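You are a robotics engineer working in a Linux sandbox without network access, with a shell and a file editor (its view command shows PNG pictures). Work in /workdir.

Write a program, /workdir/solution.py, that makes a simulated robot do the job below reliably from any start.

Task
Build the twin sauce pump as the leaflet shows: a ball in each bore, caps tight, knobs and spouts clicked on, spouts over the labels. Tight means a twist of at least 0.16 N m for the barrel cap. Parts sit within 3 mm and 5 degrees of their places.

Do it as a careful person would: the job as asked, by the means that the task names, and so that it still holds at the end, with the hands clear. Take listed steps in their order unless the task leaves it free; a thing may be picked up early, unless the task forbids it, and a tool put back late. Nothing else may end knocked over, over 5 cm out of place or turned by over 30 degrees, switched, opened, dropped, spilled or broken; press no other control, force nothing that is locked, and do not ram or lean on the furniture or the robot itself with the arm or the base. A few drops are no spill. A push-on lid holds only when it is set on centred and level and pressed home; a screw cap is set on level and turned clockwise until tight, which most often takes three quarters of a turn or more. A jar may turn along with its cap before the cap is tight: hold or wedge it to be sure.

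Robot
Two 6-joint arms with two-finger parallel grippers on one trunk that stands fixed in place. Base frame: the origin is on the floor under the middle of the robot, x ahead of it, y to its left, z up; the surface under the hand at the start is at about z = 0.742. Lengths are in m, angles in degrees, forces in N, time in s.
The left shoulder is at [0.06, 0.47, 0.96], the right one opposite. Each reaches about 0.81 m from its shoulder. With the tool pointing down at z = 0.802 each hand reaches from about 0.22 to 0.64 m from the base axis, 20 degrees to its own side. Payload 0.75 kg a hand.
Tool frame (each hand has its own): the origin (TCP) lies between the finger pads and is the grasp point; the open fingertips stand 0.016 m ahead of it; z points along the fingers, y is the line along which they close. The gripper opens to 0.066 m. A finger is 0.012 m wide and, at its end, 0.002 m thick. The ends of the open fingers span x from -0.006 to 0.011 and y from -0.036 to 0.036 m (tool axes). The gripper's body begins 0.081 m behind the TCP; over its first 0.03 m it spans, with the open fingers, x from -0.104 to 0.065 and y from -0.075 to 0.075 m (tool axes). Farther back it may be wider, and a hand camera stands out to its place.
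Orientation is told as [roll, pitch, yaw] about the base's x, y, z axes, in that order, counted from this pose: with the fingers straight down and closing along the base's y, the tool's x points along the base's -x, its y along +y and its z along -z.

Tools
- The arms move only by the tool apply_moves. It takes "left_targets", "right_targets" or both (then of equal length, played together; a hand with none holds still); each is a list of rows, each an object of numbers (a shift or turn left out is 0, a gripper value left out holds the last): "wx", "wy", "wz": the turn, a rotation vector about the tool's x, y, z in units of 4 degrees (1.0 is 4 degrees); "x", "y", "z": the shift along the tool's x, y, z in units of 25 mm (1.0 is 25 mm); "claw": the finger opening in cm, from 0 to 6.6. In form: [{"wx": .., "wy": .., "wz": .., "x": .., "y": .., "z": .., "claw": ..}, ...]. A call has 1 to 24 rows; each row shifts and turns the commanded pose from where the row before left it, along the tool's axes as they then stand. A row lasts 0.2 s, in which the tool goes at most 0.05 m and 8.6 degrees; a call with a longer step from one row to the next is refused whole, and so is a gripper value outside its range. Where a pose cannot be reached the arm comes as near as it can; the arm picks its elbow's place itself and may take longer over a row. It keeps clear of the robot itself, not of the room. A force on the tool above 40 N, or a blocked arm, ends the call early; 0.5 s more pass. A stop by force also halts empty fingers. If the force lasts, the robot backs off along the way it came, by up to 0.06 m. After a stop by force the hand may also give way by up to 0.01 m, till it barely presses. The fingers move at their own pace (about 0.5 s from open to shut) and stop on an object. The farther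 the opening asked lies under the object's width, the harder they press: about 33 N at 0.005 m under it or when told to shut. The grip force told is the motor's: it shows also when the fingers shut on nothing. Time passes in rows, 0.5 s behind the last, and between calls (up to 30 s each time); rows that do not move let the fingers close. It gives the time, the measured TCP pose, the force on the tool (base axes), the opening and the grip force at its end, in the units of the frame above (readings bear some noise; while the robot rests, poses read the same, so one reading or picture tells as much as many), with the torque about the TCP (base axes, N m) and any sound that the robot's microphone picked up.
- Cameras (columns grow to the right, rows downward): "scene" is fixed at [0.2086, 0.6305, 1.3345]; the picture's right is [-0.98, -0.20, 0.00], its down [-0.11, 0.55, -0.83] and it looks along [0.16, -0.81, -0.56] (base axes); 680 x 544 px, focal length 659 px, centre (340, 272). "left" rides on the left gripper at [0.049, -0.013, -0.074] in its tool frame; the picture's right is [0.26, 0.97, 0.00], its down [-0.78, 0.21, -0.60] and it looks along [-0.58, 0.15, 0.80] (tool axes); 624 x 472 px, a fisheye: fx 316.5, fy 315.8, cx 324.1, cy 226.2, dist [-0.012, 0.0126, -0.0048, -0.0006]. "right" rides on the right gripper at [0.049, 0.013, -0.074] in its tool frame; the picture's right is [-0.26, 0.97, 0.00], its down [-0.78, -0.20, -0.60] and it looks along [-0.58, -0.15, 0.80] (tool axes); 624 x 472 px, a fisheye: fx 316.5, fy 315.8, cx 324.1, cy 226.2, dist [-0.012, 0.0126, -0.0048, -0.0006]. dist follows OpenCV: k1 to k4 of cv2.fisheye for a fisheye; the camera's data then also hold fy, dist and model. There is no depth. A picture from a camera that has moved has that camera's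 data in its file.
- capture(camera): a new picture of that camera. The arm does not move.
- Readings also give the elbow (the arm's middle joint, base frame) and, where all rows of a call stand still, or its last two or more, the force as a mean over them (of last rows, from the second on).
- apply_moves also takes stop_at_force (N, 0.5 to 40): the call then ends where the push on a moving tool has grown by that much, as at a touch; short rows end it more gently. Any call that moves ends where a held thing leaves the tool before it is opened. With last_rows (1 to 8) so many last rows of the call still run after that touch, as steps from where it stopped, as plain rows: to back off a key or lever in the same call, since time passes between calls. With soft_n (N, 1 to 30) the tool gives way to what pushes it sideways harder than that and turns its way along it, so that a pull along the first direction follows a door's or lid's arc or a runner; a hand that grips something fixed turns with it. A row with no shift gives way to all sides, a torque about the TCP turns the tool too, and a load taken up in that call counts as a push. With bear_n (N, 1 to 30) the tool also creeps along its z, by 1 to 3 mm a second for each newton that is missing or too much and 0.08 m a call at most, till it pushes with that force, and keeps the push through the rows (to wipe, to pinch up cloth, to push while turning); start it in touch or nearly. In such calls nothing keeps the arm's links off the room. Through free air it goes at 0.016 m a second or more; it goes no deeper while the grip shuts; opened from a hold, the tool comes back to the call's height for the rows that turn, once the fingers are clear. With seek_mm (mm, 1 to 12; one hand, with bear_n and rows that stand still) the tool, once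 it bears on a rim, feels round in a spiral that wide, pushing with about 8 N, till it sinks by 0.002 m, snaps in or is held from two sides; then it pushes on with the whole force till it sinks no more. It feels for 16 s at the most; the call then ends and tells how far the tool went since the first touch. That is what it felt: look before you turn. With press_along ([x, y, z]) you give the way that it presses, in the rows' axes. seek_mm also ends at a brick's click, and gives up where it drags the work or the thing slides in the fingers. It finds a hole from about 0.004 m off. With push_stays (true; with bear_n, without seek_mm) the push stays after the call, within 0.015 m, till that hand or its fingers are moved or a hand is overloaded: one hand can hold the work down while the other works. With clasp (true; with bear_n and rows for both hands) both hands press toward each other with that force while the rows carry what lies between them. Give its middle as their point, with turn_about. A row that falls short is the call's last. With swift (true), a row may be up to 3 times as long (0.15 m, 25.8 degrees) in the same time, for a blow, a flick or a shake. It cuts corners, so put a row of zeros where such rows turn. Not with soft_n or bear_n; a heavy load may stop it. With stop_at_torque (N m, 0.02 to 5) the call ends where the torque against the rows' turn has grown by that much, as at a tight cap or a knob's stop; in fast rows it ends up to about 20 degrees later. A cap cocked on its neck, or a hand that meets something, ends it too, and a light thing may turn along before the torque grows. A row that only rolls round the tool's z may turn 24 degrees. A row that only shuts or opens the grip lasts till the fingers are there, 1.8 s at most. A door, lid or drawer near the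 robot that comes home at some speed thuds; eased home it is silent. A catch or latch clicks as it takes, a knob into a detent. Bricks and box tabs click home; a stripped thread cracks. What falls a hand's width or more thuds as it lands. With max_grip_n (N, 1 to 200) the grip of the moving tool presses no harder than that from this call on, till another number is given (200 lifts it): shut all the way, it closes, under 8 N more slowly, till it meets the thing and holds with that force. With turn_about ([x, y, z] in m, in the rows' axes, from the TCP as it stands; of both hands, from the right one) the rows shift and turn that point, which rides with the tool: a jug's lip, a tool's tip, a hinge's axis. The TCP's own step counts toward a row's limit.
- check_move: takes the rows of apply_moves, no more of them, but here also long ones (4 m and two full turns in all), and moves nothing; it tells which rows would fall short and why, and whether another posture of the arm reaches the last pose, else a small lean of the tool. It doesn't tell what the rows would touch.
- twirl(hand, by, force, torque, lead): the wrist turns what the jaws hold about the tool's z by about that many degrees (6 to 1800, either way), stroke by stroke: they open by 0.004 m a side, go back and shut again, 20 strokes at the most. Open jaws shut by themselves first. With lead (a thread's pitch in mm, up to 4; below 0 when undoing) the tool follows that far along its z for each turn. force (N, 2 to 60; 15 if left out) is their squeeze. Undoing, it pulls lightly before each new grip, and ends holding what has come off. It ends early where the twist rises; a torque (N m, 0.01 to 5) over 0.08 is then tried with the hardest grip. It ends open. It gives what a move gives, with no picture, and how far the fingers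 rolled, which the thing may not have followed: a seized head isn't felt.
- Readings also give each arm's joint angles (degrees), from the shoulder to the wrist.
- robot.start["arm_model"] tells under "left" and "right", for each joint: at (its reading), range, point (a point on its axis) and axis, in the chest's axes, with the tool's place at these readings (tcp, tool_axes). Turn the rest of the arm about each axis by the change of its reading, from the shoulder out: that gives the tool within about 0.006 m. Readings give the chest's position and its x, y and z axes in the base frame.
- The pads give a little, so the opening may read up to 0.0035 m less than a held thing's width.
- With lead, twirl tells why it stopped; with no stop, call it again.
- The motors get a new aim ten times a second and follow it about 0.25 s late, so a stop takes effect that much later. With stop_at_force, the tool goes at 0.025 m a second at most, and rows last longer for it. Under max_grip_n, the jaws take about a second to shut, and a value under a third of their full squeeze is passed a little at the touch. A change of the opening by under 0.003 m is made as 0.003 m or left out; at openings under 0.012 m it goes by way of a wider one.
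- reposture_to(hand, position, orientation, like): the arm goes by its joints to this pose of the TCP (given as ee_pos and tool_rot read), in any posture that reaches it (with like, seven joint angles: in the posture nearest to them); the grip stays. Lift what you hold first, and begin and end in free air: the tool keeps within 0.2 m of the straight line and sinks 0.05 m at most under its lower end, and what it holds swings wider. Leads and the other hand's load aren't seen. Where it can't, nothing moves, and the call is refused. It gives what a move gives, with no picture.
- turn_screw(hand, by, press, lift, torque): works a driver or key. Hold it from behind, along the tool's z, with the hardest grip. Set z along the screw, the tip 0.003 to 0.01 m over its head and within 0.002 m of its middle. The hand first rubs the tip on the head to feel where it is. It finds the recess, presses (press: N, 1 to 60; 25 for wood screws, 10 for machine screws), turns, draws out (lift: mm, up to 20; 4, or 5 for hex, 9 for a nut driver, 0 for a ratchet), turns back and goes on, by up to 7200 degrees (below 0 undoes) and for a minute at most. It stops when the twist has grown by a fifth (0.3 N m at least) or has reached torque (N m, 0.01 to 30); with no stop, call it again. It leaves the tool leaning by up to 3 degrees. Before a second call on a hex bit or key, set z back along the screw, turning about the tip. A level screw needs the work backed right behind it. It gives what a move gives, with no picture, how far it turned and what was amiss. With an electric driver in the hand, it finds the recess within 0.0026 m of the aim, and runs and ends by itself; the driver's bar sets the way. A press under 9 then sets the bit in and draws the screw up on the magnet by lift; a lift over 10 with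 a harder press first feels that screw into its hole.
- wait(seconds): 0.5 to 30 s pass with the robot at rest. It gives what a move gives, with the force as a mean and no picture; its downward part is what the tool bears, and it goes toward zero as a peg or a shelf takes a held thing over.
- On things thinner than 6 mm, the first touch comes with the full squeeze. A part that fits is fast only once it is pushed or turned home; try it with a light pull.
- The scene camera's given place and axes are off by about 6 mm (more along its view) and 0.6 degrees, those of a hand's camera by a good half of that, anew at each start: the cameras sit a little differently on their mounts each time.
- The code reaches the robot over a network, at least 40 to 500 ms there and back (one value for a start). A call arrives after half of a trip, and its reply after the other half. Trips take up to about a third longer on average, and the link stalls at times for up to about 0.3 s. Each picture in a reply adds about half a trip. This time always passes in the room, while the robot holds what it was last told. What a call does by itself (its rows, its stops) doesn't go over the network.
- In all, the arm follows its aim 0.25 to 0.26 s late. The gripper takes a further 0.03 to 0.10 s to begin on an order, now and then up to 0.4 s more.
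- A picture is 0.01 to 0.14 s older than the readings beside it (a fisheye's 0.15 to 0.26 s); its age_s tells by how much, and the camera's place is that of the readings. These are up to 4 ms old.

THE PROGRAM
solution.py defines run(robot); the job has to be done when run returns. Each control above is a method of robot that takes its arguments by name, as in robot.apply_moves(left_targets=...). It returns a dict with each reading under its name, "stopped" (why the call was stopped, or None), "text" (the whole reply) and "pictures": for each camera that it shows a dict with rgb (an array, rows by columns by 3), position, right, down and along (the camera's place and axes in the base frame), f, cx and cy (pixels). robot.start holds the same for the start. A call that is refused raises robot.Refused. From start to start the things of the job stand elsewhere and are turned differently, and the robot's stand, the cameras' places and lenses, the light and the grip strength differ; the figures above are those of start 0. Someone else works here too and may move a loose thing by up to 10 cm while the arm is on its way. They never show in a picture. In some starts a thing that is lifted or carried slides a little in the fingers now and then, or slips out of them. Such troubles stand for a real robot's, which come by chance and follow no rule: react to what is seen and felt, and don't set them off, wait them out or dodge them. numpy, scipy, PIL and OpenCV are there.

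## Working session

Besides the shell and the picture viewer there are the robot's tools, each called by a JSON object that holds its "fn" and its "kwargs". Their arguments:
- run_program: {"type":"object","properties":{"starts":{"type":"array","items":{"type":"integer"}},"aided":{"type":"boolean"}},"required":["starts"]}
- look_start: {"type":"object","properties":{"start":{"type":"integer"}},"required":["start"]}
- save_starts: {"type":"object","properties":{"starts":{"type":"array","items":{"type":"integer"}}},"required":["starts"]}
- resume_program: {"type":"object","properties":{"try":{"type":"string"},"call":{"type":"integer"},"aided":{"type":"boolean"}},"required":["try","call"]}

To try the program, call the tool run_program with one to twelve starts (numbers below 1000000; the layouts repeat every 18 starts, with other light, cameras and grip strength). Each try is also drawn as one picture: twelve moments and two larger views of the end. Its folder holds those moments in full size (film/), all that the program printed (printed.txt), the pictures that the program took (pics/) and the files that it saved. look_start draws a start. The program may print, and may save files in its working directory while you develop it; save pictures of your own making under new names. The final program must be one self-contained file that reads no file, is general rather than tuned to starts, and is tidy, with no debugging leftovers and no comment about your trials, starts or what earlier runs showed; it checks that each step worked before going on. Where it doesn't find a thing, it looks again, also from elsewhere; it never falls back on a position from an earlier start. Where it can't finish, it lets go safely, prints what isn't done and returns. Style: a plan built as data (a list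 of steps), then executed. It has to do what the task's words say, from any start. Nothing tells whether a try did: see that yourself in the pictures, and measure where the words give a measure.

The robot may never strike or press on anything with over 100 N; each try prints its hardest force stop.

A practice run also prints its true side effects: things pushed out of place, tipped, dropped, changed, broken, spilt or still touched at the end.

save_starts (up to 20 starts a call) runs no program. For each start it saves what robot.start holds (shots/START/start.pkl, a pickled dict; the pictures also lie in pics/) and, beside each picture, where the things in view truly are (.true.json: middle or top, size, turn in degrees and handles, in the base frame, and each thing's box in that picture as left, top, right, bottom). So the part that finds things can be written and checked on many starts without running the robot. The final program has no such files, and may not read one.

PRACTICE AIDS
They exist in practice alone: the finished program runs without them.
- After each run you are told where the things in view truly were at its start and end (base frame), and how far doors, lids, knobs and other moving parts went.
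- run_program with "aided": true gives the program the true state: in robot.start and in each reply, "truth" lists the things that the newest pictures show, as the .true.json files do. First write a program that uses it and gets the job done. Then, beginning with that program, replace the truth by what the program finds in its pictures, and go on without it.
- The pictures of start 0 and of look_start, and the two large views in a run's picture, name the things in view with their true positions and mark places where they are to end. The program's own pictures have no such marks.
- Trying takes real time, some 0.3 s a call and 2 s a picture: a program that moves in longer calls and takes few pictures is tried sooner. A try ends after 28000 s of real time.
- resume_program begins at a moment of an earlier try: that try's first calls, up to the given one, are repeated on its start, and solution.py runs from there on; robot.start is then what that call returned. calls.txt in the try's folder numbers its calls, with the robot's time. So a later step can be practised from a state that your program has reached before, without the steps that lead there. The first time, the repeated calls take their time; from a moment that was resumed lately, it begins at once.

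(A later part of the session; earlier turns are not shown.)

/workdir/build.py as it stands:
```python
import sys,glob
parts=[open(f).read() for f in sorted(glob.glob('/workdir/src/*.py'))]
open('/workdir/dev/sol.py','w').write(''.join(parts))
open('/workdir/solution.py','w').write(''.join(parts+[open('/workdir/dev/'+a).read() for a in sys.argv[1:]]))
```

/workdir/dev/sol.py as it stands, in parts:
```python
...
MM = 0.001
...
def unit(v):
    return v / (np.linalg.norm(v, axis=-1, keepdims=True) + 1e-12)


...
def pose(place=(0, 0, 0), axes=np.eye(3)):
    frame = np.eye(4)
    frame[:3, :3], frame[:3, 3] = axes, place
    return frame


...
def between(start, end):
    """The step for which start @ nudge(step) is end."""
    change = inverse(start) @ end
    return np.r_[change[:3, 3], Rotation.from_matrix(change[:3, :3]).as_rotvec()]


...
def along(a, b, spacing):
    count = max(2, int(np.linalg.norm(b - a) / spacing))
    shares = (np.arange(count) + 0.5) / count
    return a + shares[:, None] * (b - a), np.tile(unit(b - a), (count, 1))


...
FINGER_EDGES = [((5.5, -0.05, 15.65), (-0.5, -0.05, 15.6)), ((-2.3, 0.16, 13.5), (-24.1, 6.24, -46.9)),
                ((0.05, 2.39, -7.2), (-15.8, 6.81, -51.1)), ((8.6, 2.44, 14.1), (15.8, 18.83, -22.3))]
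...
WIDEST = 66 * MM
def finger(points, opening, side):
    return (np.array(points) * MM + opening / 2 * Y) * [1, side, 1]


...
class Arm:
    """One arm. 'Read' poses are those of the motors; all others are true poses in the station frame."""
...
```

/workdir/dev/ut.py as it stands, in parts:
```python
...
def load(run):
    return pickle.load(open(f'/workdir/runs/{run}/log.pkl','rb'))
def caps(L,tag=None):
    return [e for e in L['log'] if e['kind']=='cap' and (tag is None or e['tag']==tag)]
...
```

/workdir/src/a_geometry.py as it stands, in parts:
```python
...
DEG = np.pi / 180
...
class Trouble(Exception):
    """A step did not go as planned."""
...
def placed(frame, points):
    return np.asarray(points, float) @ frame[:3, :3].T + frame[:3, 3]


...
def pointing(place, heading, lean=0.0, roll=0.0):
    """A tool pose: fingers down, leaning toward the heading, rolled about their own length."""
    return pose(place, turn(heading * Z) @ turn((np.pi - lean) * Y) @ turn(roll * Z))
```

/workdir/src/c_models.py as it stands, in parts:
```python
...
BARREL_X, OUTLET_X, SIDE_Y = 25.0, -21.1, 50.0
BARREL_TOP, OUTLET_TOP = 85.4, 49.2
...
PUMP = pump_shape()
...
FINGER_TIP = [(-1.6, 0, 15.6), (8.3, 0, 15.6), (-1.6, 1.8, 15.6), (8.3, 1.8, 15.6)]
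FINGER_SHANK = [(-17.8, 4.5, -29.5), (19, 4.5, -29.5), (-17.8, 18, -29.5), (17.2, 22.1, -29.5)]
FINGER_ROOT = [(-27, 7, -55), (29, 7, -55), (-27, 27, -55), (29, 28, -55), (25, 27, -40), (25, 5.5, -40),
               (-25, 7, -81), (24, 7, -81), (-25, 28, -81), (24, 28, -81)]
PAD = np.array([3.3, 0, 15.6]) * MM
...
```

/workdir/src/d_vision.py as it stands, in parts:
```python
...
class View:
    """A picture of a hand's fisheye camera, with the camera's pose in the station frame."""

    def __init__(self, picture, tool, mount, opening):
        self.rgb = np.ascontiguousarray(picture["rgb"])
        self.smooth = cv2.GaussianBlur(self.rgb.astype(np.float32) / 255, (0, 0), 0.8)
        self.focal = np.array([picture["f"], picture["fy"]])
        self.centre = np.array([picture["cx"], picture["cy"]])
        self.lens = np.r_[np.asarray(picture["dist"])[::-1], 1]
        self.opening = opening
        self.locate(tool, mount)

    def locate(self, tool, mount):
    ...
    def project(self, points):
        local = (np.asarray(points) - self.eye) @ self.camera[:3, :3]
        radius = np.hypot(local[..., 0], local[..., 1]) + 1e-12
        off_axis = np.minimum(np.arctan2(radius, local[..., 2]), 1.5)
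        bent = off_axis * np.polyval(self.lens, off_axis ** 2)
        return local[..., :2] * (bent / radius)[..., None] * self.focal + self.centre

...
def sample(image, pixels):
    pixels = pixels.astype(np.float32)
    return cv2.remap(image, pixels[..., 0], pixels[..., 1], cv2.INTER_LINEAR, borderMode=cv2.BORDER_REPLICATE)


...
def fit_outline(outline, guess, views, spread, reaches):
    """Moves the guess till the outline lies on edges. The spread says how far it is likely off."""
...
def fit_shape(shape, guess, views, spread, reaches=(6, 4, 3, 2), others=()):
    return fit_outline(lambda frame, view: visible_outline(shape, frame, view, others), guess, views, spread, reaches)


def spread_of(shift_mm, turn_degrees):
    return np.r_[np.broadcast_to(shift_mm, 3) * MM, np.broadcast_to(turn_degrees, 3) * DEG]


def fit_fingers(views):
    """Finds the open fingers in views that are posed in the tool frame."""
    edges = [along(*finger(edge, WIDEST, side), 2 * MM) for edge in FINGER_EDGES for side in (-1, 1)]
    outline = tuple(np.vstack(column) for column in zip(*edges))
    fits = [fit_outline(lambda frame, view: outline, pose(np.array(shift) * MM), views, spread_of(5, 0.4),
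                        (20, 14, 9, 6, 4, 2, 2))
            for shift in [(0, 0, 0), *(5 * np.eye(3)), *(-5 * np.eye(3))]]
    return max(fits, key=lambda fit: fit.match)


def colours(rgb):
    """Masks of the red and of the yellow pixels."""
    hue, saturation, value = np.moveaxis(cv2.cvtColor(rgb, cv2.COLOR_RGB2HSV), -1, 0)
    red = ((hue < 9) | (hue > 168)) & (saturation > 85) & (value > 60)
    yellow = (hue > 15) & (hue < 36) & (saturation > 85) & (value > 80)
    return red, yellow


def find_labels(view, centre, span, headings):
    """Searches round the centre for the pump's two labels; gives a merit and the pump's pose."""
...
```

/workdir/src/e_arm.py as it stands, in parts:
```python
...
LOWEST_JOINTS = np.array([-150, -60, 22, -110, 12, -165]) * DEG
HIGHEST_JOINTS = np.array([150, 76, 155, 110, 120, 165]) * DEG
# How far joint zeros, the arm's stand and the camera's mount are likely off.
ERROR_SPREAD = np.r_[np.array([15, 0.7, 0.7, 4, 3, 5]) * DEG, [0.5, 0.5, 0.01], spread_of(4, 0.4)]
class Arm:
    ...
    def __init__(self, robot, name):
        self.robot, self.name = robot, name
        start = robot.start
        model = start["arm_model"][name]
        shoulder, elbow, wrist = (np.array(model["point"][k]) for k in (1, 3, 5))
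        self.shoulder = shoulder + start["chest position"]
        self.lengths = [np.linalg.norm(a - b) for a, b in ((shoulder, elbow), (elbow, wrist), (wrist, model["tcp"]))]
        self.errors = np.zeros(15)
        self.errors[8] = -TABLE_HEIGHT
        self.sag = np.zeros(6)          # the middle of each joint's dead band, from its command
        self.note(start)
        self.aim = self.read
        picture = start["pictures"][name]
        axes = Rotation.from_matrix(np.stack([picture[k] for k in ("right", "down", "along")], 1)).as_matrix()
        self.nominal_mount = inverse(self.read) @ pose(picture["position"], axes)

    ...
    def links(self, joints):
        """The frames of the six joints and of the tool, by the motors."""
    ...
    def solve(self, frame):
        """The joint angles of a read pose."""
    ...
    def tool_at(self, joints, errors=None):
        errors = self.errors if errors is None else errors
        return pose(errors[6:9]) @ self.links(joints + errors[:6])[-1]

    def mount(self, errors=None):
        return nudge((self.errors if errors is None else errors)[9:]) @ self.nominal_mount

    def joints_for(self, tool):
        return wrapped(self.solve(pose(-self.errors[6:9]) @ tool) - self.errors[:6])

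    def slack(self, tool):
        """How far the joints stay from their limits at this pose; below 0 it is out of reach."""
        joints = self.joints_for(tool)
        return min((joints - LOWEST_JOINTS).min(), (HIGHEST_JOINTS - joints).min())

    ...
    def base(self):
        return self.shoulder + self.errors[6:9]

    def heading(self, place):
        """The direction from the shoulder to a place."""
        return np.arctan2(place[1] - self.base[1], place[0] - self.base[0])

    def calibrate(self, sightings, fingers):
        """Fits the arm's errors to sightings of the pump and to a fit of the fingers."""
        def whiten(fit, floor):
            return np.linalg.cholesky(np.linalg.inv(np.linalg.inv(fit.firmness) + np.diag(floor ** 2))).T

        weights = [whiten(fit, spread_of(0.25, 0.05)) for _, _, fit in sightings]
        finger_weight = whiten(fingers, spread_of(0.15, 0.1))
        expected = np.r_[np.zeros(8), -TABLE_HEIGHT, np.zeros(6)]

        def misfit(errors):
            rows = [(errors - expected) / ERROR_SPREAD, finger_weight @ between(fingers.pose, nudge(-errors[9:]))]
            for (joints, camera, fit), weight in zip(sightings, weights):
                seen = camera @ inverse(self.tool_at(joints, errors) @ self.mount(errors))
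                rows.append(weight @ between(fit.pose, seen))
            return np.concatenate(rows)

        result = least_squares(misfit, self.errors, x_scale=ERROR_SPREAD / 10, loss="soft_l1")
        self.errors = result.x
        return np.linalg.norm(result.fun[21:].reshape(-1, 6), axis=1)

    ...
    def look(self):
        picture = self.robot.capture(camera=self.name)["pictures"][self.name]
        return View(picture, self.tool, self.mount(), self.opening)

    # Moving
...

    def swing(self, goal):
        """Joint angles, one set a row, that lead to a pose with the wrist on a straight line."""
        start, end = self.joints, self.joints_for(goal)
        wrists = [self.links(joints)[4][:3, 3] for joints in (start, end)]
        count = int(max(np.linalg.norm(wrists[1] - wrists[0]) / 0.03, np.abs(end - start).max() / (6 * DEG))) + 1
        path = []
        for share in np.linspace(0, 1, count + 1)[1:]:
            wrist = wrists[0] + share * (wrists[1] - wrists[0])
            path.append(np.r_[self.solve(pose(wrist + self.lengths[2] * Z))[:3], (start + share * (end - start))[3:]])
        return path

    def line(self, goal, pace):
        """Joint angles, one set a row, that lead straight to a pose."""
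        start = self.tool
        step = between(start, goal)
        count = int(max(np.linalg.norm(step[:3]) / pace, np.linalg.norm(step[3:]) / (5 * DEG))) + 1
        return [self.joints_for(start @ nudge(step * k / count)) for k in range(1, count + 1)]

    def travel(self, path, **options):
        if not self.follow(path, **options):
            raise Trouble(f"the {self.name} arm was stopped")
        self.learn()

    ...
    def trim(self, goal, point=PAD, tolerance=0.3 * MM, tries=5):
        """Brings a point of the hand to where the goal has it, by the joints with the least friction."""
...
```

View /workdir/tmp/a.png

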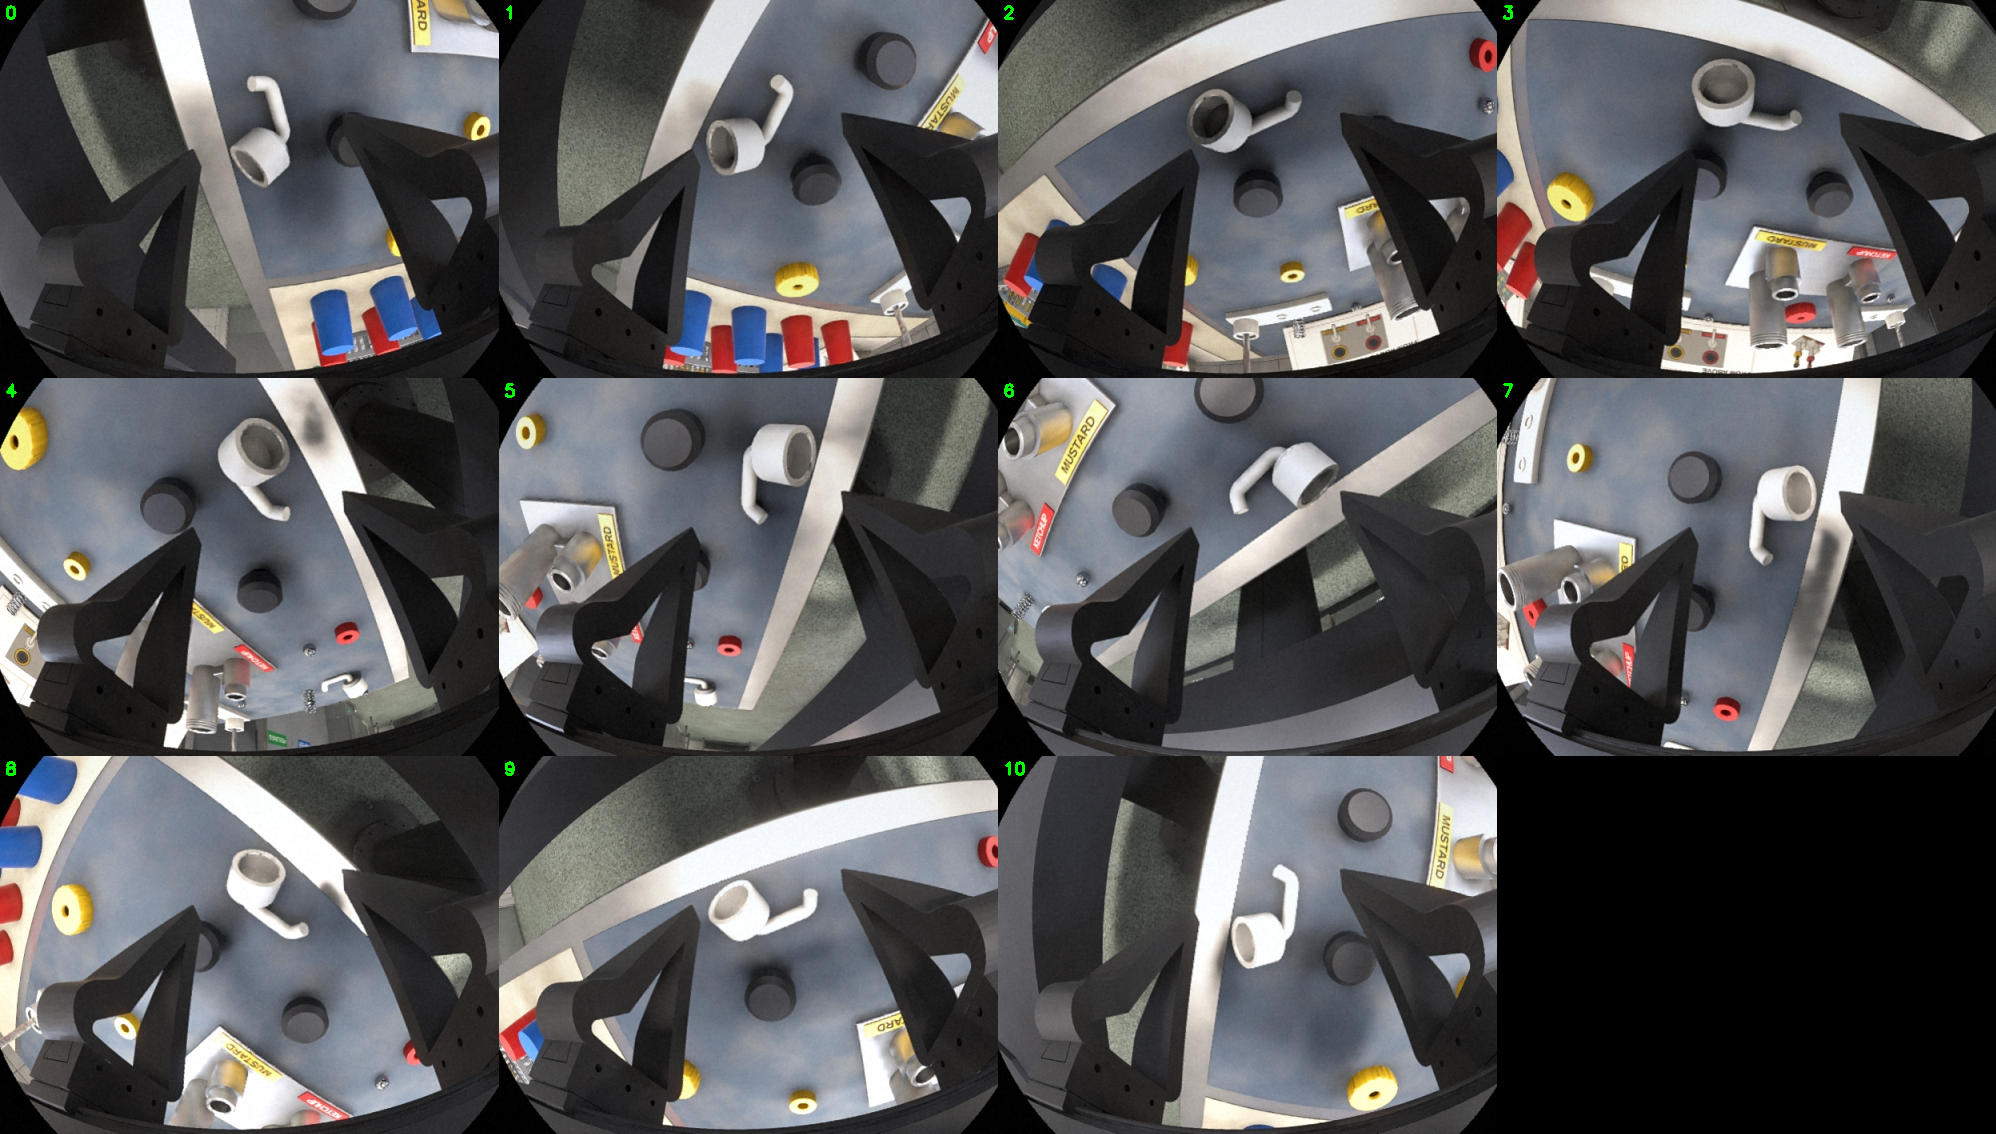

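```bash
cd /workdir && python3 - <<'E'
import re
p='src/d_vision.py'; s=open(p).read()
a=s.index('def fit_fingers'); b=s.index('def colours')
s=s[:a]+'''def fit_fingers(pictures, mount):
    """Finds the open fingers, which stay in place in pictures taken from different poses."""
    blend = np.mean([picture["rgb"] for picture in pictures], axis=0).astype(np.uint8)
    view = View({**pictures[0], "rgb": blend}, pose(), mount, WIDEST)
    edges = [along(*finger(edge, WIDEST, side), 2 * MM) for edge in FINGER_EDGES for side in (-1, 1)]
    points, tangents = (np.vstack(column) for column in zip(*edges))
    grey = cv2.GaussianBlur(np.sqrt(view.smooth.mean(2)), (0, 0), 1.5)
    slope = np.dstack([cv2.Sobel(grey, -1, 1, 0), cv2.Sobel(grey, -1, 0, 1)])
    normals = unit(view.project(points + MM * tangents) - view.project(points))[:, ::-1] * [-1, 1]
    steps = np.arange(-11, 11.1, 1) * MM
    shifts = np.stack(np.meshgrid(steps, steps, steps), -1).reshape(-1, 3)
    merits = np.sqrt(np.abs((sample(slope, view.project(points + shifts[:, None])) * normals).sum(2))).mean(1)
    fits = [fit_outline(lambda frame, view: (points, tangents), pose(shift), [view], spread_of(5, 0.4), (6, 4, 3, 2, 2))
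            for shift in shifts[np.argsort(-merits)[:12]]]
    return max(fits, key=lambda fit: fit.match)


'''+s[b:]
open(p,'w').write(s)
E
python3 build.py && cd dev && cat > t12.py <<'E'
from sol import *
import ut,time
np.set_printoptions(precision=2,suppress=True,linewidth=200)
class FR: pass
for run in ('005_start1','005_start2','005_start10'):
  L=ut.load(run)
  for h in('left','right'):
    r=FR(); r.start=L['start']; arm=Arm(r,h)
    C=[e for e in ut.caps(L,'pump') if e['hand']==h]
    for k in (0,4,8):
        t=time.time();F=fit_fingers([e['pictures'][h] for e in C[k:k+3]],arm.nominal_mount)
        print(run,h,round(F.match,2),between(F.pose,pose())/spread_of(1,1),round(time.time()-t,2))
E
python3 t12.py; cat ../runs/004_start0/calls.txt | head -5 | cut -c1-300; ls ../runs/004_start0; cat ../runs/004_start0/pics/004_right.json 2>/dev/null | head -c 600; ls ../runs/004_start0/pics | head
```

```text
005_start1 left 1.0 [-3.73 -0.33  0.29 -0.22  0.01  0.19] 0.42
005_start1 left 0.99 [-3.74 -0.35  0.3  -0.22  0.    0.17] 0.27
005_start1 left 0.98 [-3.72 -0.34  0.27 -0.24  0.04  0.19] 0.31
005_start1 right 1.0 [ 1.28 -2.98  1.52 -0.17  0.06  0.2 ] 0.28
005_start1 right 0.97 [ 1.29 -2.96  1.43 -0.17  0.01  0.21] 0.27
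005_start1 right 1.0 [ 1.27 -2.96  1.49 -0.15  0.    0.21] 0.25
005_start2 left 1.0 [-6.3   3.93  3.83 -0.23 -0.35 -0.11] 0.27
005_start2 left 1.0 [-6.29  3.92  3.83 -0.29 -0.33 -0.14] 0.25
005_start2 left 0.99 [-6.25  3.93  3.67 -0.19 -0.36 -0.07] 0.36
005_start2 right 0.99 [-2.93 -0.   -1.55 -0.05 -0.31  0.08] 0.23
005_start2 right 0.99 [-2.97  0.01 -1.37 -0.06 -0.23  0.11] 0.23
005_start2 right 0.94 [-2.94  0.   -1.55 -0.13 -0.28  0.06] 0.24
005_start10 left 0.97 [ 0.38 -1.47  3.48 -0.6  -0.34  0.19] 0.28
005_start10 left 1.0 [ 0.43 -1.49  3.46 -0.49 -0.26  0.24] 0.24
005_start10 left 1.0 [ 0.41 -1.48  3.49 -0.52 -0.31  0.24] 0.24
005_start10 right 1.0 [-1.78  0.33  0.25 -0.06  0.09  0.12] 0.24
005_start10 right 0.97 [-1.75  0.34  0.25 -0.22  0.15  0.02] 0.23
005_start10 right 0.92 [-1.77  0.37  0.23 -0.14  0.11  0.09] 0.34
1 2.0 s apply_moves
2 3.7 s apply_moves
3 6.1 s apply_moves
4 6.2 s capture
5 8.1 s apply_moves
calls.txt
film
film.png
log.pkl
pics
printed.txt
solution.py
000_left.json
000_left.png
000_right.json
000_right.png
000_scene.json
000_scene.png
005_right.json
005_right.png
007_right.json
007_right.png
```

```bash
cd /workdir && python3 - <<'E'
p='src/e_arm.py'; s=open(p).read()
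a=s.index('    def swing(self, goal):'); b=s.index('    def line(self')
s=s[:a]+'''    def swing(self, start, end):
        """Joint angles, one set a row, that lead from one set to another with the wrist on a straight line."""
        wrists = [self.links(joints)[4][:3, 3] for joints in (start, end)]
        count = int(max(np.linalg.norm(wrists[1] - wrists[0]) / 0.03, np.abs(end - start).max() / (6 * DEG))) + 1
        path = []
        for share in np.linspace(0, 1, count + 1)[1:]:
            wrist = wrists[0] + share * (wrists[1] - wrists[0])
            path.append(np.r_[self.solve(pose(wrist + self.lengths[2] * Z))[:3], (start + share * (end - start))[3:]])
        return path

    def lifted(self, joints, level):
        """The joint angles with the wrist raised to a level, and drawn in as far as that needs."""
        tool = self.tool_at(joints)
        wrist = tool[:3, 3] - self.lengths[2] * tool[:3, 2] - self.base
        height = max(wrist[2], level - self.base[2])
        scale = min(1, np.sqrt(max(LONGEST_REACH ** 2 - height ** 2, 0.01)) / np.hypot(*wrist[:2]))
        shifted = pose(np.r_[wrist[:2] * scale, height] - wrist) @ tool
        return np.clip(self.joints_for(shifted), LOWEST_JOINTS, HIGHEST_JOINTS)

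    def facing(self, target, distance, heading, lean, roll=0.0):
        """The tool pose from which the camera sees a target just beyond the fingertips."""
        eye = self.mount()[:3, 3]
        sight = unit(np.array([0, 0, 0.1]) - eye)
        tool = pointing(target, heading, lean, roll)
        return tool @ pose(-eye - distance * sight)

'''+s[b:]
s=s.replace("# How far joint zeros,","LONGEST_REACH = 0.59                                                 # from the shoulder to the wrist\n# How far joint zeros,")
s=s.replace('''        picture = self.robot.capture(camera=self.name)["pictures"][self.name]
        return View(picture, self.tool, self.mount(), self.opening)
''','''        picture = self.robot.capture(camera=self.name)["pictures"][self.name]
        return View(picture, self.tool, self.mount(), self.opening, self.joints)
''')
s=s.replace('''        weights = [whiten(fit, spread_of(0.25, 0.05)) for _, _, fit in sightings]
        finger_weight = whiten(fingers, spread_of(0.15, 0.1))
''','''        weights = [whiten(fit, spread_of(0.25, 0.05)) for _, _, fit in self.sightings]
        finger_weight = whiten(self.fingers, spread_of(0.15, 0.1))
''').replace('def calibrate(self, sightings, fingers):','def calibrate(self):').replace('between(fingers.pose, nudge','between(self.fingers.pose, nudge').replace('in zip(sightings, weights)','in zip(self.sightings, weights)')
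s=s.replace("        self.note(start)\n","        self.sightings, self.fingers = [], None\n        self.note(start)\n")
s=s.replace("Fits the arm's errors to sightings of the pump and to a fit of the fingers.","Fits the arm's errors to its sightings of the pump and of its own fingers.")
open(p,'w').write(s)
p='src/d_vision.py'; s=open(p).read()
s=s.replace('''def __init__(self, picture, tool, mount, opening):
        self.rgb =''','''def __init__(self, picture, tool, mount, opening, joints=None):
        self.picture, self.joints = picture, joints
        self.rgb =''')
open(p,'w').write(s)
E
cat > src/f_room.py <<'E'

# ---------------------------------------------------------------------------------------------
# Keeping clear of things
# ---------------------------------------------------------------------------------------------

def box_skin(x0, x1, y0, y1, z0, z1):
    """Points on the faces of a box that is given in mm."""
    ticks = [np.linspace(a, b, int((b - a) / 15) + 2) for a, b in ((x0, x1), (y0, y1), (z0, z1))]
    points = np.stack(np.meshgrid(*ticks), -1).reshape(-1, 3)
    return points[((points == [x0, y0, z0]) | (points == [x1, y1, z1])).any(1)] * MM


def finger_skin():
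    tip, shank = np.array(FINGER_TIP), np.array(FINGER_SHANK)
    levels = [tip + share * (shank - tip) for share in np.linspace(0, 1, 9)] + [np.array(FINGER_ROOT[:4])]
    return np.vstack(levels + [(level[::2] + level[1::2]) / 2 for level in levels])


HAND_SKIN = np.vstack([box_skin(-35, 35, -75, 75, -111, -81), box_skin(-104, -35, -27, 27, -130, -81),
                       box_skin(30, 65, -30, 30, -111, -68), box_skin(-40, 40, -45, 45, -230, -111)])
FINGER_SKIN = finger_skin()
LEAFLET_FOOT, LEAFLET_LEAN, LEAFLET_HALF_WIDTH, LEAFLET_TOP = 0.185, 25 * DEG, 0.21, 0.26


class Room:
    """What the hands must keep clear of: the table, the leaflet, posts and blocks."""

    def __init__(self, posts=(), blocks=()):
        self.posts = np.array(posts).reshape(-1, 4)         # x, y, radius, top
        self.blocks = np.array(blocks).reshape(-1, 5)       # x, y, half length, half width, top

    def gap(self, points):
        """The smallest distance of these points from anything that stands on the table."""
        x, y, z = points.T[:, :, None]
        posts, blocks = self.posts.T, self.blocks.T
        sideways = np.hstack([np.hypot(x - posts[0], y - posts[1]) - posts[2],
                              np.maximum(np.abs(x - blocks[0]) - blocks[2], np.abs(y - blocks[1]) - blocks[3])])
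        things = np.maximum(sideways, z - np.r_[posts[3], blocks[4]]).min(initial=1)
        before = (LEAFLET_FOOT - x) * np.cos(LEAFLET_LEAN) + z * np.sin(LEAFLET_LEAN)
        leaflet = np.max([before, np.abs(y) - LEAFLET_HALF_WIDTH, z - LEAFLET_TOP], axis=0).min()
        return min(things, leaflet)

    def clearance(self, tool, opening):
        """The room left round the hand; its body counts as a little larger than it is."""
        body = placed(tool, HAND_SKIN)
        fingers = placed(tool, np.vstack([finger(FINGER_SKIN, opening, side) for side in (-1, 1)]))
        return min(min(self.gap(body), body[:, 2].min()) - 4 * MM, self.gap(fingers))

    def route(self, arm, goal, load=None):
        """A path of joint angles to the goal; the load is given as points in the tool frame."""
        def room_at(tool):
            carried = placed(tool, PAD[None] if load is None else load)
            return min(self.clearance(tool, arm.opening), self.gap(carried), carried[:, 2].min())

        start, end = arm.joints, arm.joints_for(goal)
        wanted = min(15 * MM, room_at(arm.tool) - 2 * MM, room_at(goal) - 2 * MM)
        best = (-np.inf, None)
        for level in (0, *np.arange(0.28, 0.56, 0.04)):
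            stops = [start, arm.lifted(start, level), arm.lifted(end, level), end] if level else [start, end]
            path = [joints for a, b in zip(stops, stops[1:]) if np.abs(a - b).max() > 1e-3 for joints in arm.swing(a, b)]
            checked = path + [(a + b) / 2 for a, b in zip(path, path[1:])]
            least = min((room_at(arm.tool_at(joints)) for joints in checked), default=1)
            if least >= wanted:
                return path or [end]
            best = max(best, (least, path), key=lambda pair: pair[0])
        if best[0] < min(wanted, 2 * MM):
            raise Trouble(f"the {arm.name} arm has no free way")
        return best[1]
E
cat > dev/hook.py <<'E'

# ======================= dev only =======================
import pickle, time
np.set_printoptions(precision=2, suppress=True, linewidth=200)
LOG=dict(calls=[],looks=[],notes=[])
class Rec:
    def __init__(s,r):
        s.r=r; s.start=r.start; s.Refused=r.Refused; LOG['start']=r.start; s.shots=0
    def __getattr__(s,n):
        f=getattr(s.r,n)
        def g(**kw):
            out=f(**kw)
            d={k:v for k,v in out.items() if k!='pictures'}
            if n=='capture':
                s.shots+=1; d['cam']={k:v for k,v in out['pictures'][kw['camera']].items() if k!='rgb'}; d['shot']=s.shots
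            LOG['calls'].append((n,kw,d)); return out
        return g
TAG=['']
_look=Arm.look
def _logged(self):
    v=_look(self)
    LOG['looks'].append(dict(tag=TAG[0],hand=self.name,call=len(LOG['calls']),shot=self.robot.shots,joints=self.joints.copy(),tool=v.tool.copy(),mount=self.mount(),opening=self.opening,cam=LOG['calls'][-1][2]['cam']))
    v.shot=self.robot.shots
    return v
Arm.look=_logged
def note(*a,**k): LOG['notes'].append((len(LOG['calls']),a,k))
def save(): pickle.dump(LOG,open('log.pkl','wb'))
E
cat > dev/x1.py <<'E'

def bare_room():
    posts=[(BARREL_X*MM,s*SIDE_Y*MM,0.018,BARREL_TOP*MM) for s in(-1,1)]+[(OUTLET_X*MM,s*SIDE_Y*MM,0.016,OUTLET_TOP*MM) for s in(-1,1)]
    posts+=[(0.12,s*0.245,0.018,0.135) for s in(-1,1)]
    return Room(posts,[(0,0,0.055,0.09,0.006),(0.12,0.195,0.02,0.07,0.012),(0.12,-0.195,0.02,0.07,0.012),(0,-0.6,0.4,0.26,0.08)])
def direct(arm,goal): arm.travel(arm.swing(arm.joints,arm.joints_for(goal)),rest=3)
def park(arm):
    side=1 if arm.name=='left' else -1
    return pointing(arm.base*[1,1,0]+[0.21,-side*0.05,0.28],0)
def sight(arm,view,guess,spread=spread_of(8,2)):
    view.locate(arm.tool_at(view.joints),arm.mount())
    fit=fit_shape(PUMP,guess,[view],spread,(10,8,6,4,3,2,2))
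    if fit.match>0.55 and fit.count>120:
        arm.sightings.append((view.joints,view.camera,fit)); res=arm.calibrate(); return fit,res
    return fit,None
def startup(arm,room):
    side=1 if arm.name=='left' else -1
    views=[]; TAG[0]='lookout'
    for x,y,hd,lean in ((0.30,0.13,-10,10),(0.36,0.10,-35,18)):
        direct(arm,pointing([x,side*y,0.27],side*hd*DEG,lean*DEG)); views.append(arm.look())
    arm.fingers=fit_fingers([arm.robot.start['pictures'][arm.name]]+[v.picture for v in views],arm.nominal_mount)
    arm.errors[9:]=between(arm.fingers.pose,pose())
    found=[]
    for v in views:
        v.locate(v.tool,arm.mount()); found.append((*find_labels(v,np.array([0.4,0,0.005]),0.22,np.arange(-14,15,2)*DEG),v))
    m,g,v=max(found,key=lambda f:f[0])
    fit,res=sight(arm,v,g,spread_of(20,6))
    print(arm.name,'fingers %.2f labels %.2f pump %.2f'%(arm.fingers.match,m,fit.match),fit.count)
    if res is None: raise Trouble('no pump')
    TAG[0]='cal'; out=[]
    centre=np.array([0,0,0.03])
    for hd,lean,roll,dist in ((0,20,0,.28),(25,25,0,.26),(55,30,0,.26),(30,20,-60,.24),(0,15,-80,.24),(0,45,0,.30),(-35,30,0,.24),(-10,20,70,.24),(0,5,0,.22)):
        for more in range(0,40,5):
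            goal=arm.facing(centre,dist,arm.heading(centre)+side*hd*DEG,(lean+more)*DEG,side*roll*DEG)
            if arm.slack(goal)>2*DEG and room.clearance(goal,WIDEST)>0.03: break
        else: out.append('skip'); continue
        arm.travel(room.route(arm,goal),rest=3); v=arm.look(); views.append(v)
        g=pose()
        if len(arm.sightings)<4:
            m,g=find_labels(v,np.array([-0.047,0,0.005]),0.05,np.arange(-8,9,2)*DEG)
            if m<0.3: g=pose()
        fit,res=sight(arm,v,g,spread_of(12,4))
        out.append('%.2f/%.1f'%(fit.match,np.linalg.norm(fit.pose[:3,3])/MM))
    TAG[0]='survey'
    for x,y in ((-0.14,0.08),(-0.14,0.24),(0.02,0.26),(0.17,0.25),(0.17,0.08)):
        target=np.array([x,side*y,0])
        for more in range(0,45,5):
            goal=arm.facing(target,0.33,-side*10*DEG,more*DEG)
            if arm.slack(goal)>2*DEG and room.clearance(goal,WIDEST)>0.03: break
        else: out.append('skip'); continue
        arm.travel(room.route(arm,goal),rest=3); v=arm.look(); views.append(v)
        fit,res=sight(arm,v,pose())
        out.append('%.2f/%.1f'%(fit.match,np.linalg.norm(fit.pose[:3,3])/MM))
    print(*out); print(arm.calibrate(),arm.errors/np.r_[[DEG]*6,[MM]*6,[DEG]*3]); note('errors',arm.name,arm.errors.copy())
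    return views
def run(robot):
    robot=Rec(robot)
    try: work(robot)
    finally: save()
def work(robot):
    arms={h:Arm(robot,h) for h in('left','right')}; room=bare_room()
    direct(arms['right'],park(arms['right']))
    T=robot.start.get('truth')
    for h in('left','right'):
        arm=arms[h]; startup(arm,room); side=1 if h=='left' else -1
        if T:
            pl=np.array([t['centre'] for t in T if t['name']=='plunger']); m=pl.mean(0)
            if len(pl)<2: m=pl[0]-[0,0.245*np.sign(pl[0][1]),0]
            O=np.array([m[0]-0.12,m[1],0.742]); done=set(); errs=[]
            for t in T:
                c=np.array(t['centre'])-O
                if side*c[1]<0.0 or t['name'] in done: continue
                n=0; TAG[0]=t['name']
                hi=0.06 if t['name']=='plunger' else 0
                for hd,lean,roll in ((0,0,0),(0,0,90),(0,0,-90),(0,30,0),(50,25,0),(0,30,140)):
                    goal=arm.facing(c,0.135+hi,arm.heading(c)+hd*DEG,lean*DEG,roll*DEG)
                    if arm.slack(goal)<2*DEG or room.clearance(goal,WIDEST)<0.012 or placed(goal,PAD)[2]<0.045: continue
                    arm.travel(room.route(arm,goal),rest=3); e0=(placed(arm.tool,PAD)-placed(goal,PAD))/MM; k=len(LOG['calls'])
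                    arm.trim(goal); e1=(placed(arm.tool,PAD)-placed(goal,PAD))/MM
                    errs.append(np.r_[e0,e1,len(LOG['calls'])-k]); arm.look(); LOG['looks'][-1]['truth']=(t,c); n+=1
                if n>=3: done.add(t['name'])
            errs=np.array(errs); print('move rms',np.sqrt((errs**2).mean(0)),'max',np.abs(errs).max(0),len(errs)); note('errs',errs)
        arm.travel(room.route(arm,park(arm)))
E
python3 build.py hook.py x1.py && python3 -c "import solution"
```

```text
(no output)
```

{"fn": "run_program", "kwargs": {"starts": [0,5,9], "aided": true}}

```text
start 0: the program ran to its end; ended at 525 s after 295 calls; force stops 0; side effects: none; picture: runs/007_start0/film.png
truly, at the start (base frame, m): valve ball middle [0.321, 0.178, 0.749], turned -19.0 degrees; valve ball middle [0.617, -0.178, 0.749], turned 89.0 degrees; plunger middle [0.57, 0.155, 0.815], turned 90.0 degrees; return spring middle [0.398, 0.113, 0.76], turned 58.0 degrees; portion collar middle [0.298, -0.031, 0.748], turned 19.0 degrees; valve ball middle [0.508, 0.088, 0.749], turned 154.0 degrees; valve ball middle [0.343, -0.026, 0.749], turned 22.0 degrees; plunger middle [0.57, -0.335, 0.815], turned 90.0 degrees; return spring middle [0.609, -0.267, 0.76], turned 130.0 degrees; portion collar middle [0.47, -0.239, 0.748], turned 120.0 degrees; barrel cap middle [0.561, -0.053, 0.75], turned 80.0 degrees; plunger knob middle [0.338, -0.14, 0.754], turned -64.0 degrees; spout middle [0.339, 0.094, 0.754], turned -85.0 degrees; barrel cap middle [0.415, -0.348, 0.75], turned -5.0 degrees; plunger knob middle [0.348, -0.232, 0.754], turned 13.0 degrees; spout middle [0.293, -0.215, 0.754], turned 5.0 degrees
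truly, at the end (base frame, m): valve ball middle [0.321, 0.178, 0.749], turned -19.0 degrees; valve ball middle [0.617, -0.178, 0.749], turned 89.0 degrees; plunger middle [0.57, 0.155, 0.815], turned 90.0 degrees; return spring middle [0.398, 0.113, 0.76], turned 58.0 degrees; portion collar middle [0.298, -0.031, 0.748], turned 19.0 degrees; valve ball middle [0.508, 0.088, 0.749], turned 154.0 degrees; valve ball middle [0.343, -0.026, 0.749], turned 22.0 degrees; plunger middle [0.57, -0.335, 0.815], turned 90.0 degrees; return spring middle [0.609, -0.267, 0.76], turned 130.0 degrees; plunger knob middle [0.338, -0.14, 0.754], turned -64.0 degrees; spout middle [0.339, 0.094, 0.754], turned -85.0 degrees; barrel cap middle [0.415, -0.348, 0.75], turned -5.0 degrees; plunger knob middle [0.348, -0.232, 0.754], turned 13.0 degrees; spout middle [0.293, -0.215, 0.754], turned 5.0 degrees; juice beaker middle [0.335, -0.458, 0.778], turned 90.0 degrees; juice beaker middle [0.335, -0.538, 0.778], turned 90.0 degrees
left fingers 1.00 labels 0.68 pump 0.82 443
0.84/1.2 0.83/0.6 0.79/0.4 0.90/0.4 0.85/0.3 skip 0.80/1.2 0.83/1.1 0.82/0.4 0.79/1.6 1.00/0.8 0.88/1.0 1.00/0.9 0.93/0.3
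[3.07 1.86 1.07 3.45 2.08 1.33 1.95 2.77 1.3  3.36 1.84 2.  ] [  -0.31   -0.01    0.24    0.71    0.2    -0.17 -446.9    90.53 -742.02   -1.99   -1.68   -0.5    -0.02    0.07   -0.08]
move rms [1.35 1.59 1.52 1.08 0.7  0.94 4.7 ] max [2.77 2.98 3.21 2.62 1.42 2.68 5.  ] 19
right fingers 1.00 labels 0.91 pump 0.89 596
0.91/1.2 0.82/0.7 0.79/0.1 0.90/0.2 0.89/0.0 skip 0.85/0.7 0.87/0.4 0.87/0.2 0.88/1.2 1.00/0.3 0.89/0.7 1.00/0.8 0.97/0.8
[1.79 1.12 0.67 0.91 0.99 0.9  2.54 1.64 2.25 2.89 1.85] [  -0.54    0.1    -0.26    1.33   -1.11    4.15 -455.34   90.12 -742.51    4.05   -3.57   -7.25   -0.1    -0.05    0.28]
move rms [1.07 1.43 1.65 0.64 0.36 1.15 4.68] max [3.31 2.96 5.06 1.15 0.7  3.33 5.  ] 14

start 5: the program ran to its end; ended at 651 s after 315 calls; force stops 0; side effects: none; picture: runs/007_start5/film.png
truly, at the start (base frame, m): valve ball middle [0.668, 0.284, 0.749], turned 135.0 degrees; valve ball middle [0.342, 0.221, 0.749], turned 5.0 degrees; plunger middle [0.62, 0.305, 0.815], turned 90.0 degrees; return spring middle [0.413, 0.178, 0.76], turned -53.0 degrees; portion collar middle [0.61, 0.063, 0.748], turned 45.0 degrees; valve ball middle [0.533, 0.223, 0.749], turned 157.0 degrees; valve ball middle [0.328, -0.046, 0.749], turned -49.0 degrees; plunger middle [0.62, -0.185, 0.815], turned 90.0 degrees; return spring middle [0.368, -0.251, 0.759], turned 170.0 degrees; portion collar middle [0.469, -0.164, 0.748], turned -108.0 degrees; barrel cap middle [0.647, 0.142, 0.75], turned -178.0 degrees; plunger knob middle [0.4, -0.047, 0.754], turned -22.0 degrees; spout middle [0.317, 0.088, 0.753], turned 175.0 degrees; barrel cap middle [0.338, -0.101, 0.75], turned -2.0 degrees; plunger knob middle [0.385, 0.081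, 0.754], turned 174.0 degrees; spout middle [0.486, 0.287, 0.754], turned -1.0 degrees
truly, at the end (base frame, m): valve ball middle [0.668, 0.284, 0.749], turned 135.0 degrees; valve ball middle [0.342, 0.221, 0.749], turned 5.0 degrees; plunger middle [0.62, 0.305, 0.815], turned 90.0 degrees; return spring middle [0.413, 0.178, 0.76], turned -53.0 degrees; portion collar middle [0.61, 0.063, 0.748], turned 45.0 degrees; valve ball middle [0.533, 0.223, 0.749], turned 157.0 degrees; valve ball middle [0.328, -0.046, 0.749], turned -49.0 degrees; plunger middle [0.62, -0.185, 0.815], turned 90.0 degrees; return spring middle [0.368, -0.251, 0.759], turned 170.0 degrees; portion collar middle [0.469, -0.164, 0.748], turned -108.0 degrees; barrel cap middle [0.647, 0.142, 0.75], turned -178.0 degrees; plunger knob middle [0.4, -0.047, 0.754], turned -22.0 degrees; spout middle [0.317, 0.088, 0.753], turned 175.0 degrees; barrel cap middle [0.338, -0.101, 0.75], turned -2.0 degrees; plunger knob middle [0.385, 0.081, 0.754], turned 174.0 degrees; spout middle [0.486, 0.287, 0.754], turned -1.0 degrees
left fingers 1.00 labels 0.81 pump 0.89 591
0.92/2.4 0.87/2.6 0.85/1.0 0.89/0.7 0.89/0.7 skip 0.84/1.6 0.86/0.3 0.90/1.0 0.89/0.9 1.00/2.1 0.90/3.4 1.00/4.7 0.89/2.0
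[4.77 1.12 2.53 5.06 3.27 3.33 4.74 3.81 3.65 2.31 9.13] [   1.43   -0.38   -0.47   -5.49    3.41    0.45 -488.86  -53.64 -744.38   -3.34    2.91    4.21    0.26    0.45    0.03]
move rms [0.99 1.72 1.46 0.74 0.96 0.89 4.48] max [2.54 4.96 3.56 1.61 2.05 3.45 5.  ] 20
right fingers 1.00 labels 0.83 pump 0.74 478
0.90/3.2 0.84/1.0 0.77/0.9 0.92/0.5 0.89/0.5 skip 0.82/1.3 0.85/0.7 0.87/0.3 0.85/2.8 1.00/1.3 0.85/2.8 0.97/3.2 0.90/0.9
[3.44 2.44 1.92 3.76 3.08 2.68 4.79 3.49 2.61 4.78 8.17 3.63] [   1.05    0.73   -0.23   -4.1    -0.3     0.   -501.96  -56.49 -740.66   -1.3    -1.41   -2.91    0.15    0.23    0.19]
move rms [1.63 1.86 2.54 1.01 0.71 0.97 5.  ] max [3.04 4.11 6.44 2.93 1.27 1.66 5.  ] 16

start 9: the program ran to its end; ended at 647 s after 325 calls; force stops 0; side effects: none; picture: runs/007_start9/film.png
truly, at the start (base frame, m): valve ball middle [0.268, 0.403, 0.749], turned -36.0 degrees; valve ball middle [0.407, 0.308, 0.749], turned 68.0 degrees; plunger middle [0.52, 0.355, 0.815], turned 90.0 degrees; return spring middle [0.44, 0.397, 0.76], turned -36.0 degrees; portion collar middle [0.361, 0.322, 0.748], turned -176.0 degrees; valve ball middle [0.235, 0.06, 0.749], turned -125.0 degrees; valve ball middle [0.27, 0.058, 0.749], turned 75.0 degrees; plunger middle [0.52, -0.135, 0.815], turned 90.0 degrees; return spring middle [0.555, 0.023, 0.76], turned -122.0 degrees; portion collar middle [0.264, 0.109, 0.748], turned -21.0 degrees; barrel cap middle [0.52, 0.162, 0.75], turned -118.0 degrees; plunger knob middle [0.386, -0.035, 0.754], turned -28.0 degrees; spout middle [0.284, 0.334, 0.754], turned -105.0 degrees; barrel cap middle [0.29, 0.23, 0.75], turned -92.0 degrees; plunger knob middle [0.317, -0.115, 0.754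], turned -68.0 degrees; spout middle [0.276, -0.017, 0.754], turned 89.0 degrees
truly, at the end (base frame, m): valve ball middle [0.268, 0.403, 0.749], turned -36.0 degrees; valve ball middle [0.407, 0.308, 0.749], turned 68.0 degrees; plunger middle [0.52, 0.355, 0.815], turned 90.0 degrees; return spring middle [0.44, 0.397, 0.76], turned -36.0 degrees; portion collar middle [0.361, 0.322, 0.748], turned -176.0 degrees; valve ball middle [0.235, 0.06, 0.749], turned -125.0 degrees; valve ball middle [0.27, 0.058, 0.749], turned 75.0 degrees; plunger middle [0.52, -0.135, 0.815], turned 90.0 degrees; portion collar middle [0.264, 0.109, 0.748], turned -21.0 degrees; barrel cap middle [0.52, 0.162, 0.75], turned -118.0 degrees; plunger knob middle [0.386, -0.035, 0.754], turned -28.0 degrees; spout middle [0.284, 0.334, 0.754], turned -105.0 degrees; barrel cap middle [0.29, 0.23, 0.75], turned -92.0 degrees; plunger knob middle [0.317, -0.115, 0.754], turned -68.0 degrees; spout middle [0.276, -0.017, 0.754], turned 89.0 degrees; juice beaker middle [0.285, -0.338, 0.778], turned 90.0 degrees
left fingers 0.99 labels 0.91 pump 0.92 593
0.89/4.5 0.85/1.5 0.80/0.3 0.92/0.1 0.89/0.5 skip 0.83/0.9 0.84/0.6 0.85/0.2 0.86/1.4 1.00/0.3 0.85/0.8 0.98/0.6 1.00/0.5
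[1.9  0.94 1.38 1.61 1.54 1.14 2.32 2.04 0.7  2.61 1.94] [  -0.23   -0.09    0.34    0.69   -1.53    3.14 -403.17 -110.46 -741.81    2.06    1.71   -2.07   -0.02   -0.09   -0.35]
move rms [1.68 1.35 2.03 0.61 0.59 0.9  4.81] max [4.09 2.45 5.18 1.48 1.96 2.3  5.  ] 21
right fingers 1.00 labels 0.86 pump 0.88 431
0.90/4.5 0.88/0.7 0.82/1.1 0.91/0.8 0.91/0.8 skip 0.81/1.5 0.85/0.8 0.87/0.7 0.85/1.2 1.00/1.8 0.88/1.9 0.97/2.4 0.95/0.9
[1.89 3.   1.73 4.99 2.78 3.64 3.46 3.47 1.9  5.06 5.06 3.07] [   0.05   -0.35    0.04    0.63    1.03    1.36 -395.32 -111.1  -743.03    2.04   -2.41   -7.82   -0.21    0.11   -0.  ]
move rms [1.71 1.78 2.6  0.83 0.79 1.91 4.7 ] max [2.74 4.12 4.48 1.66 1.68 4.   5.  ] 16
```

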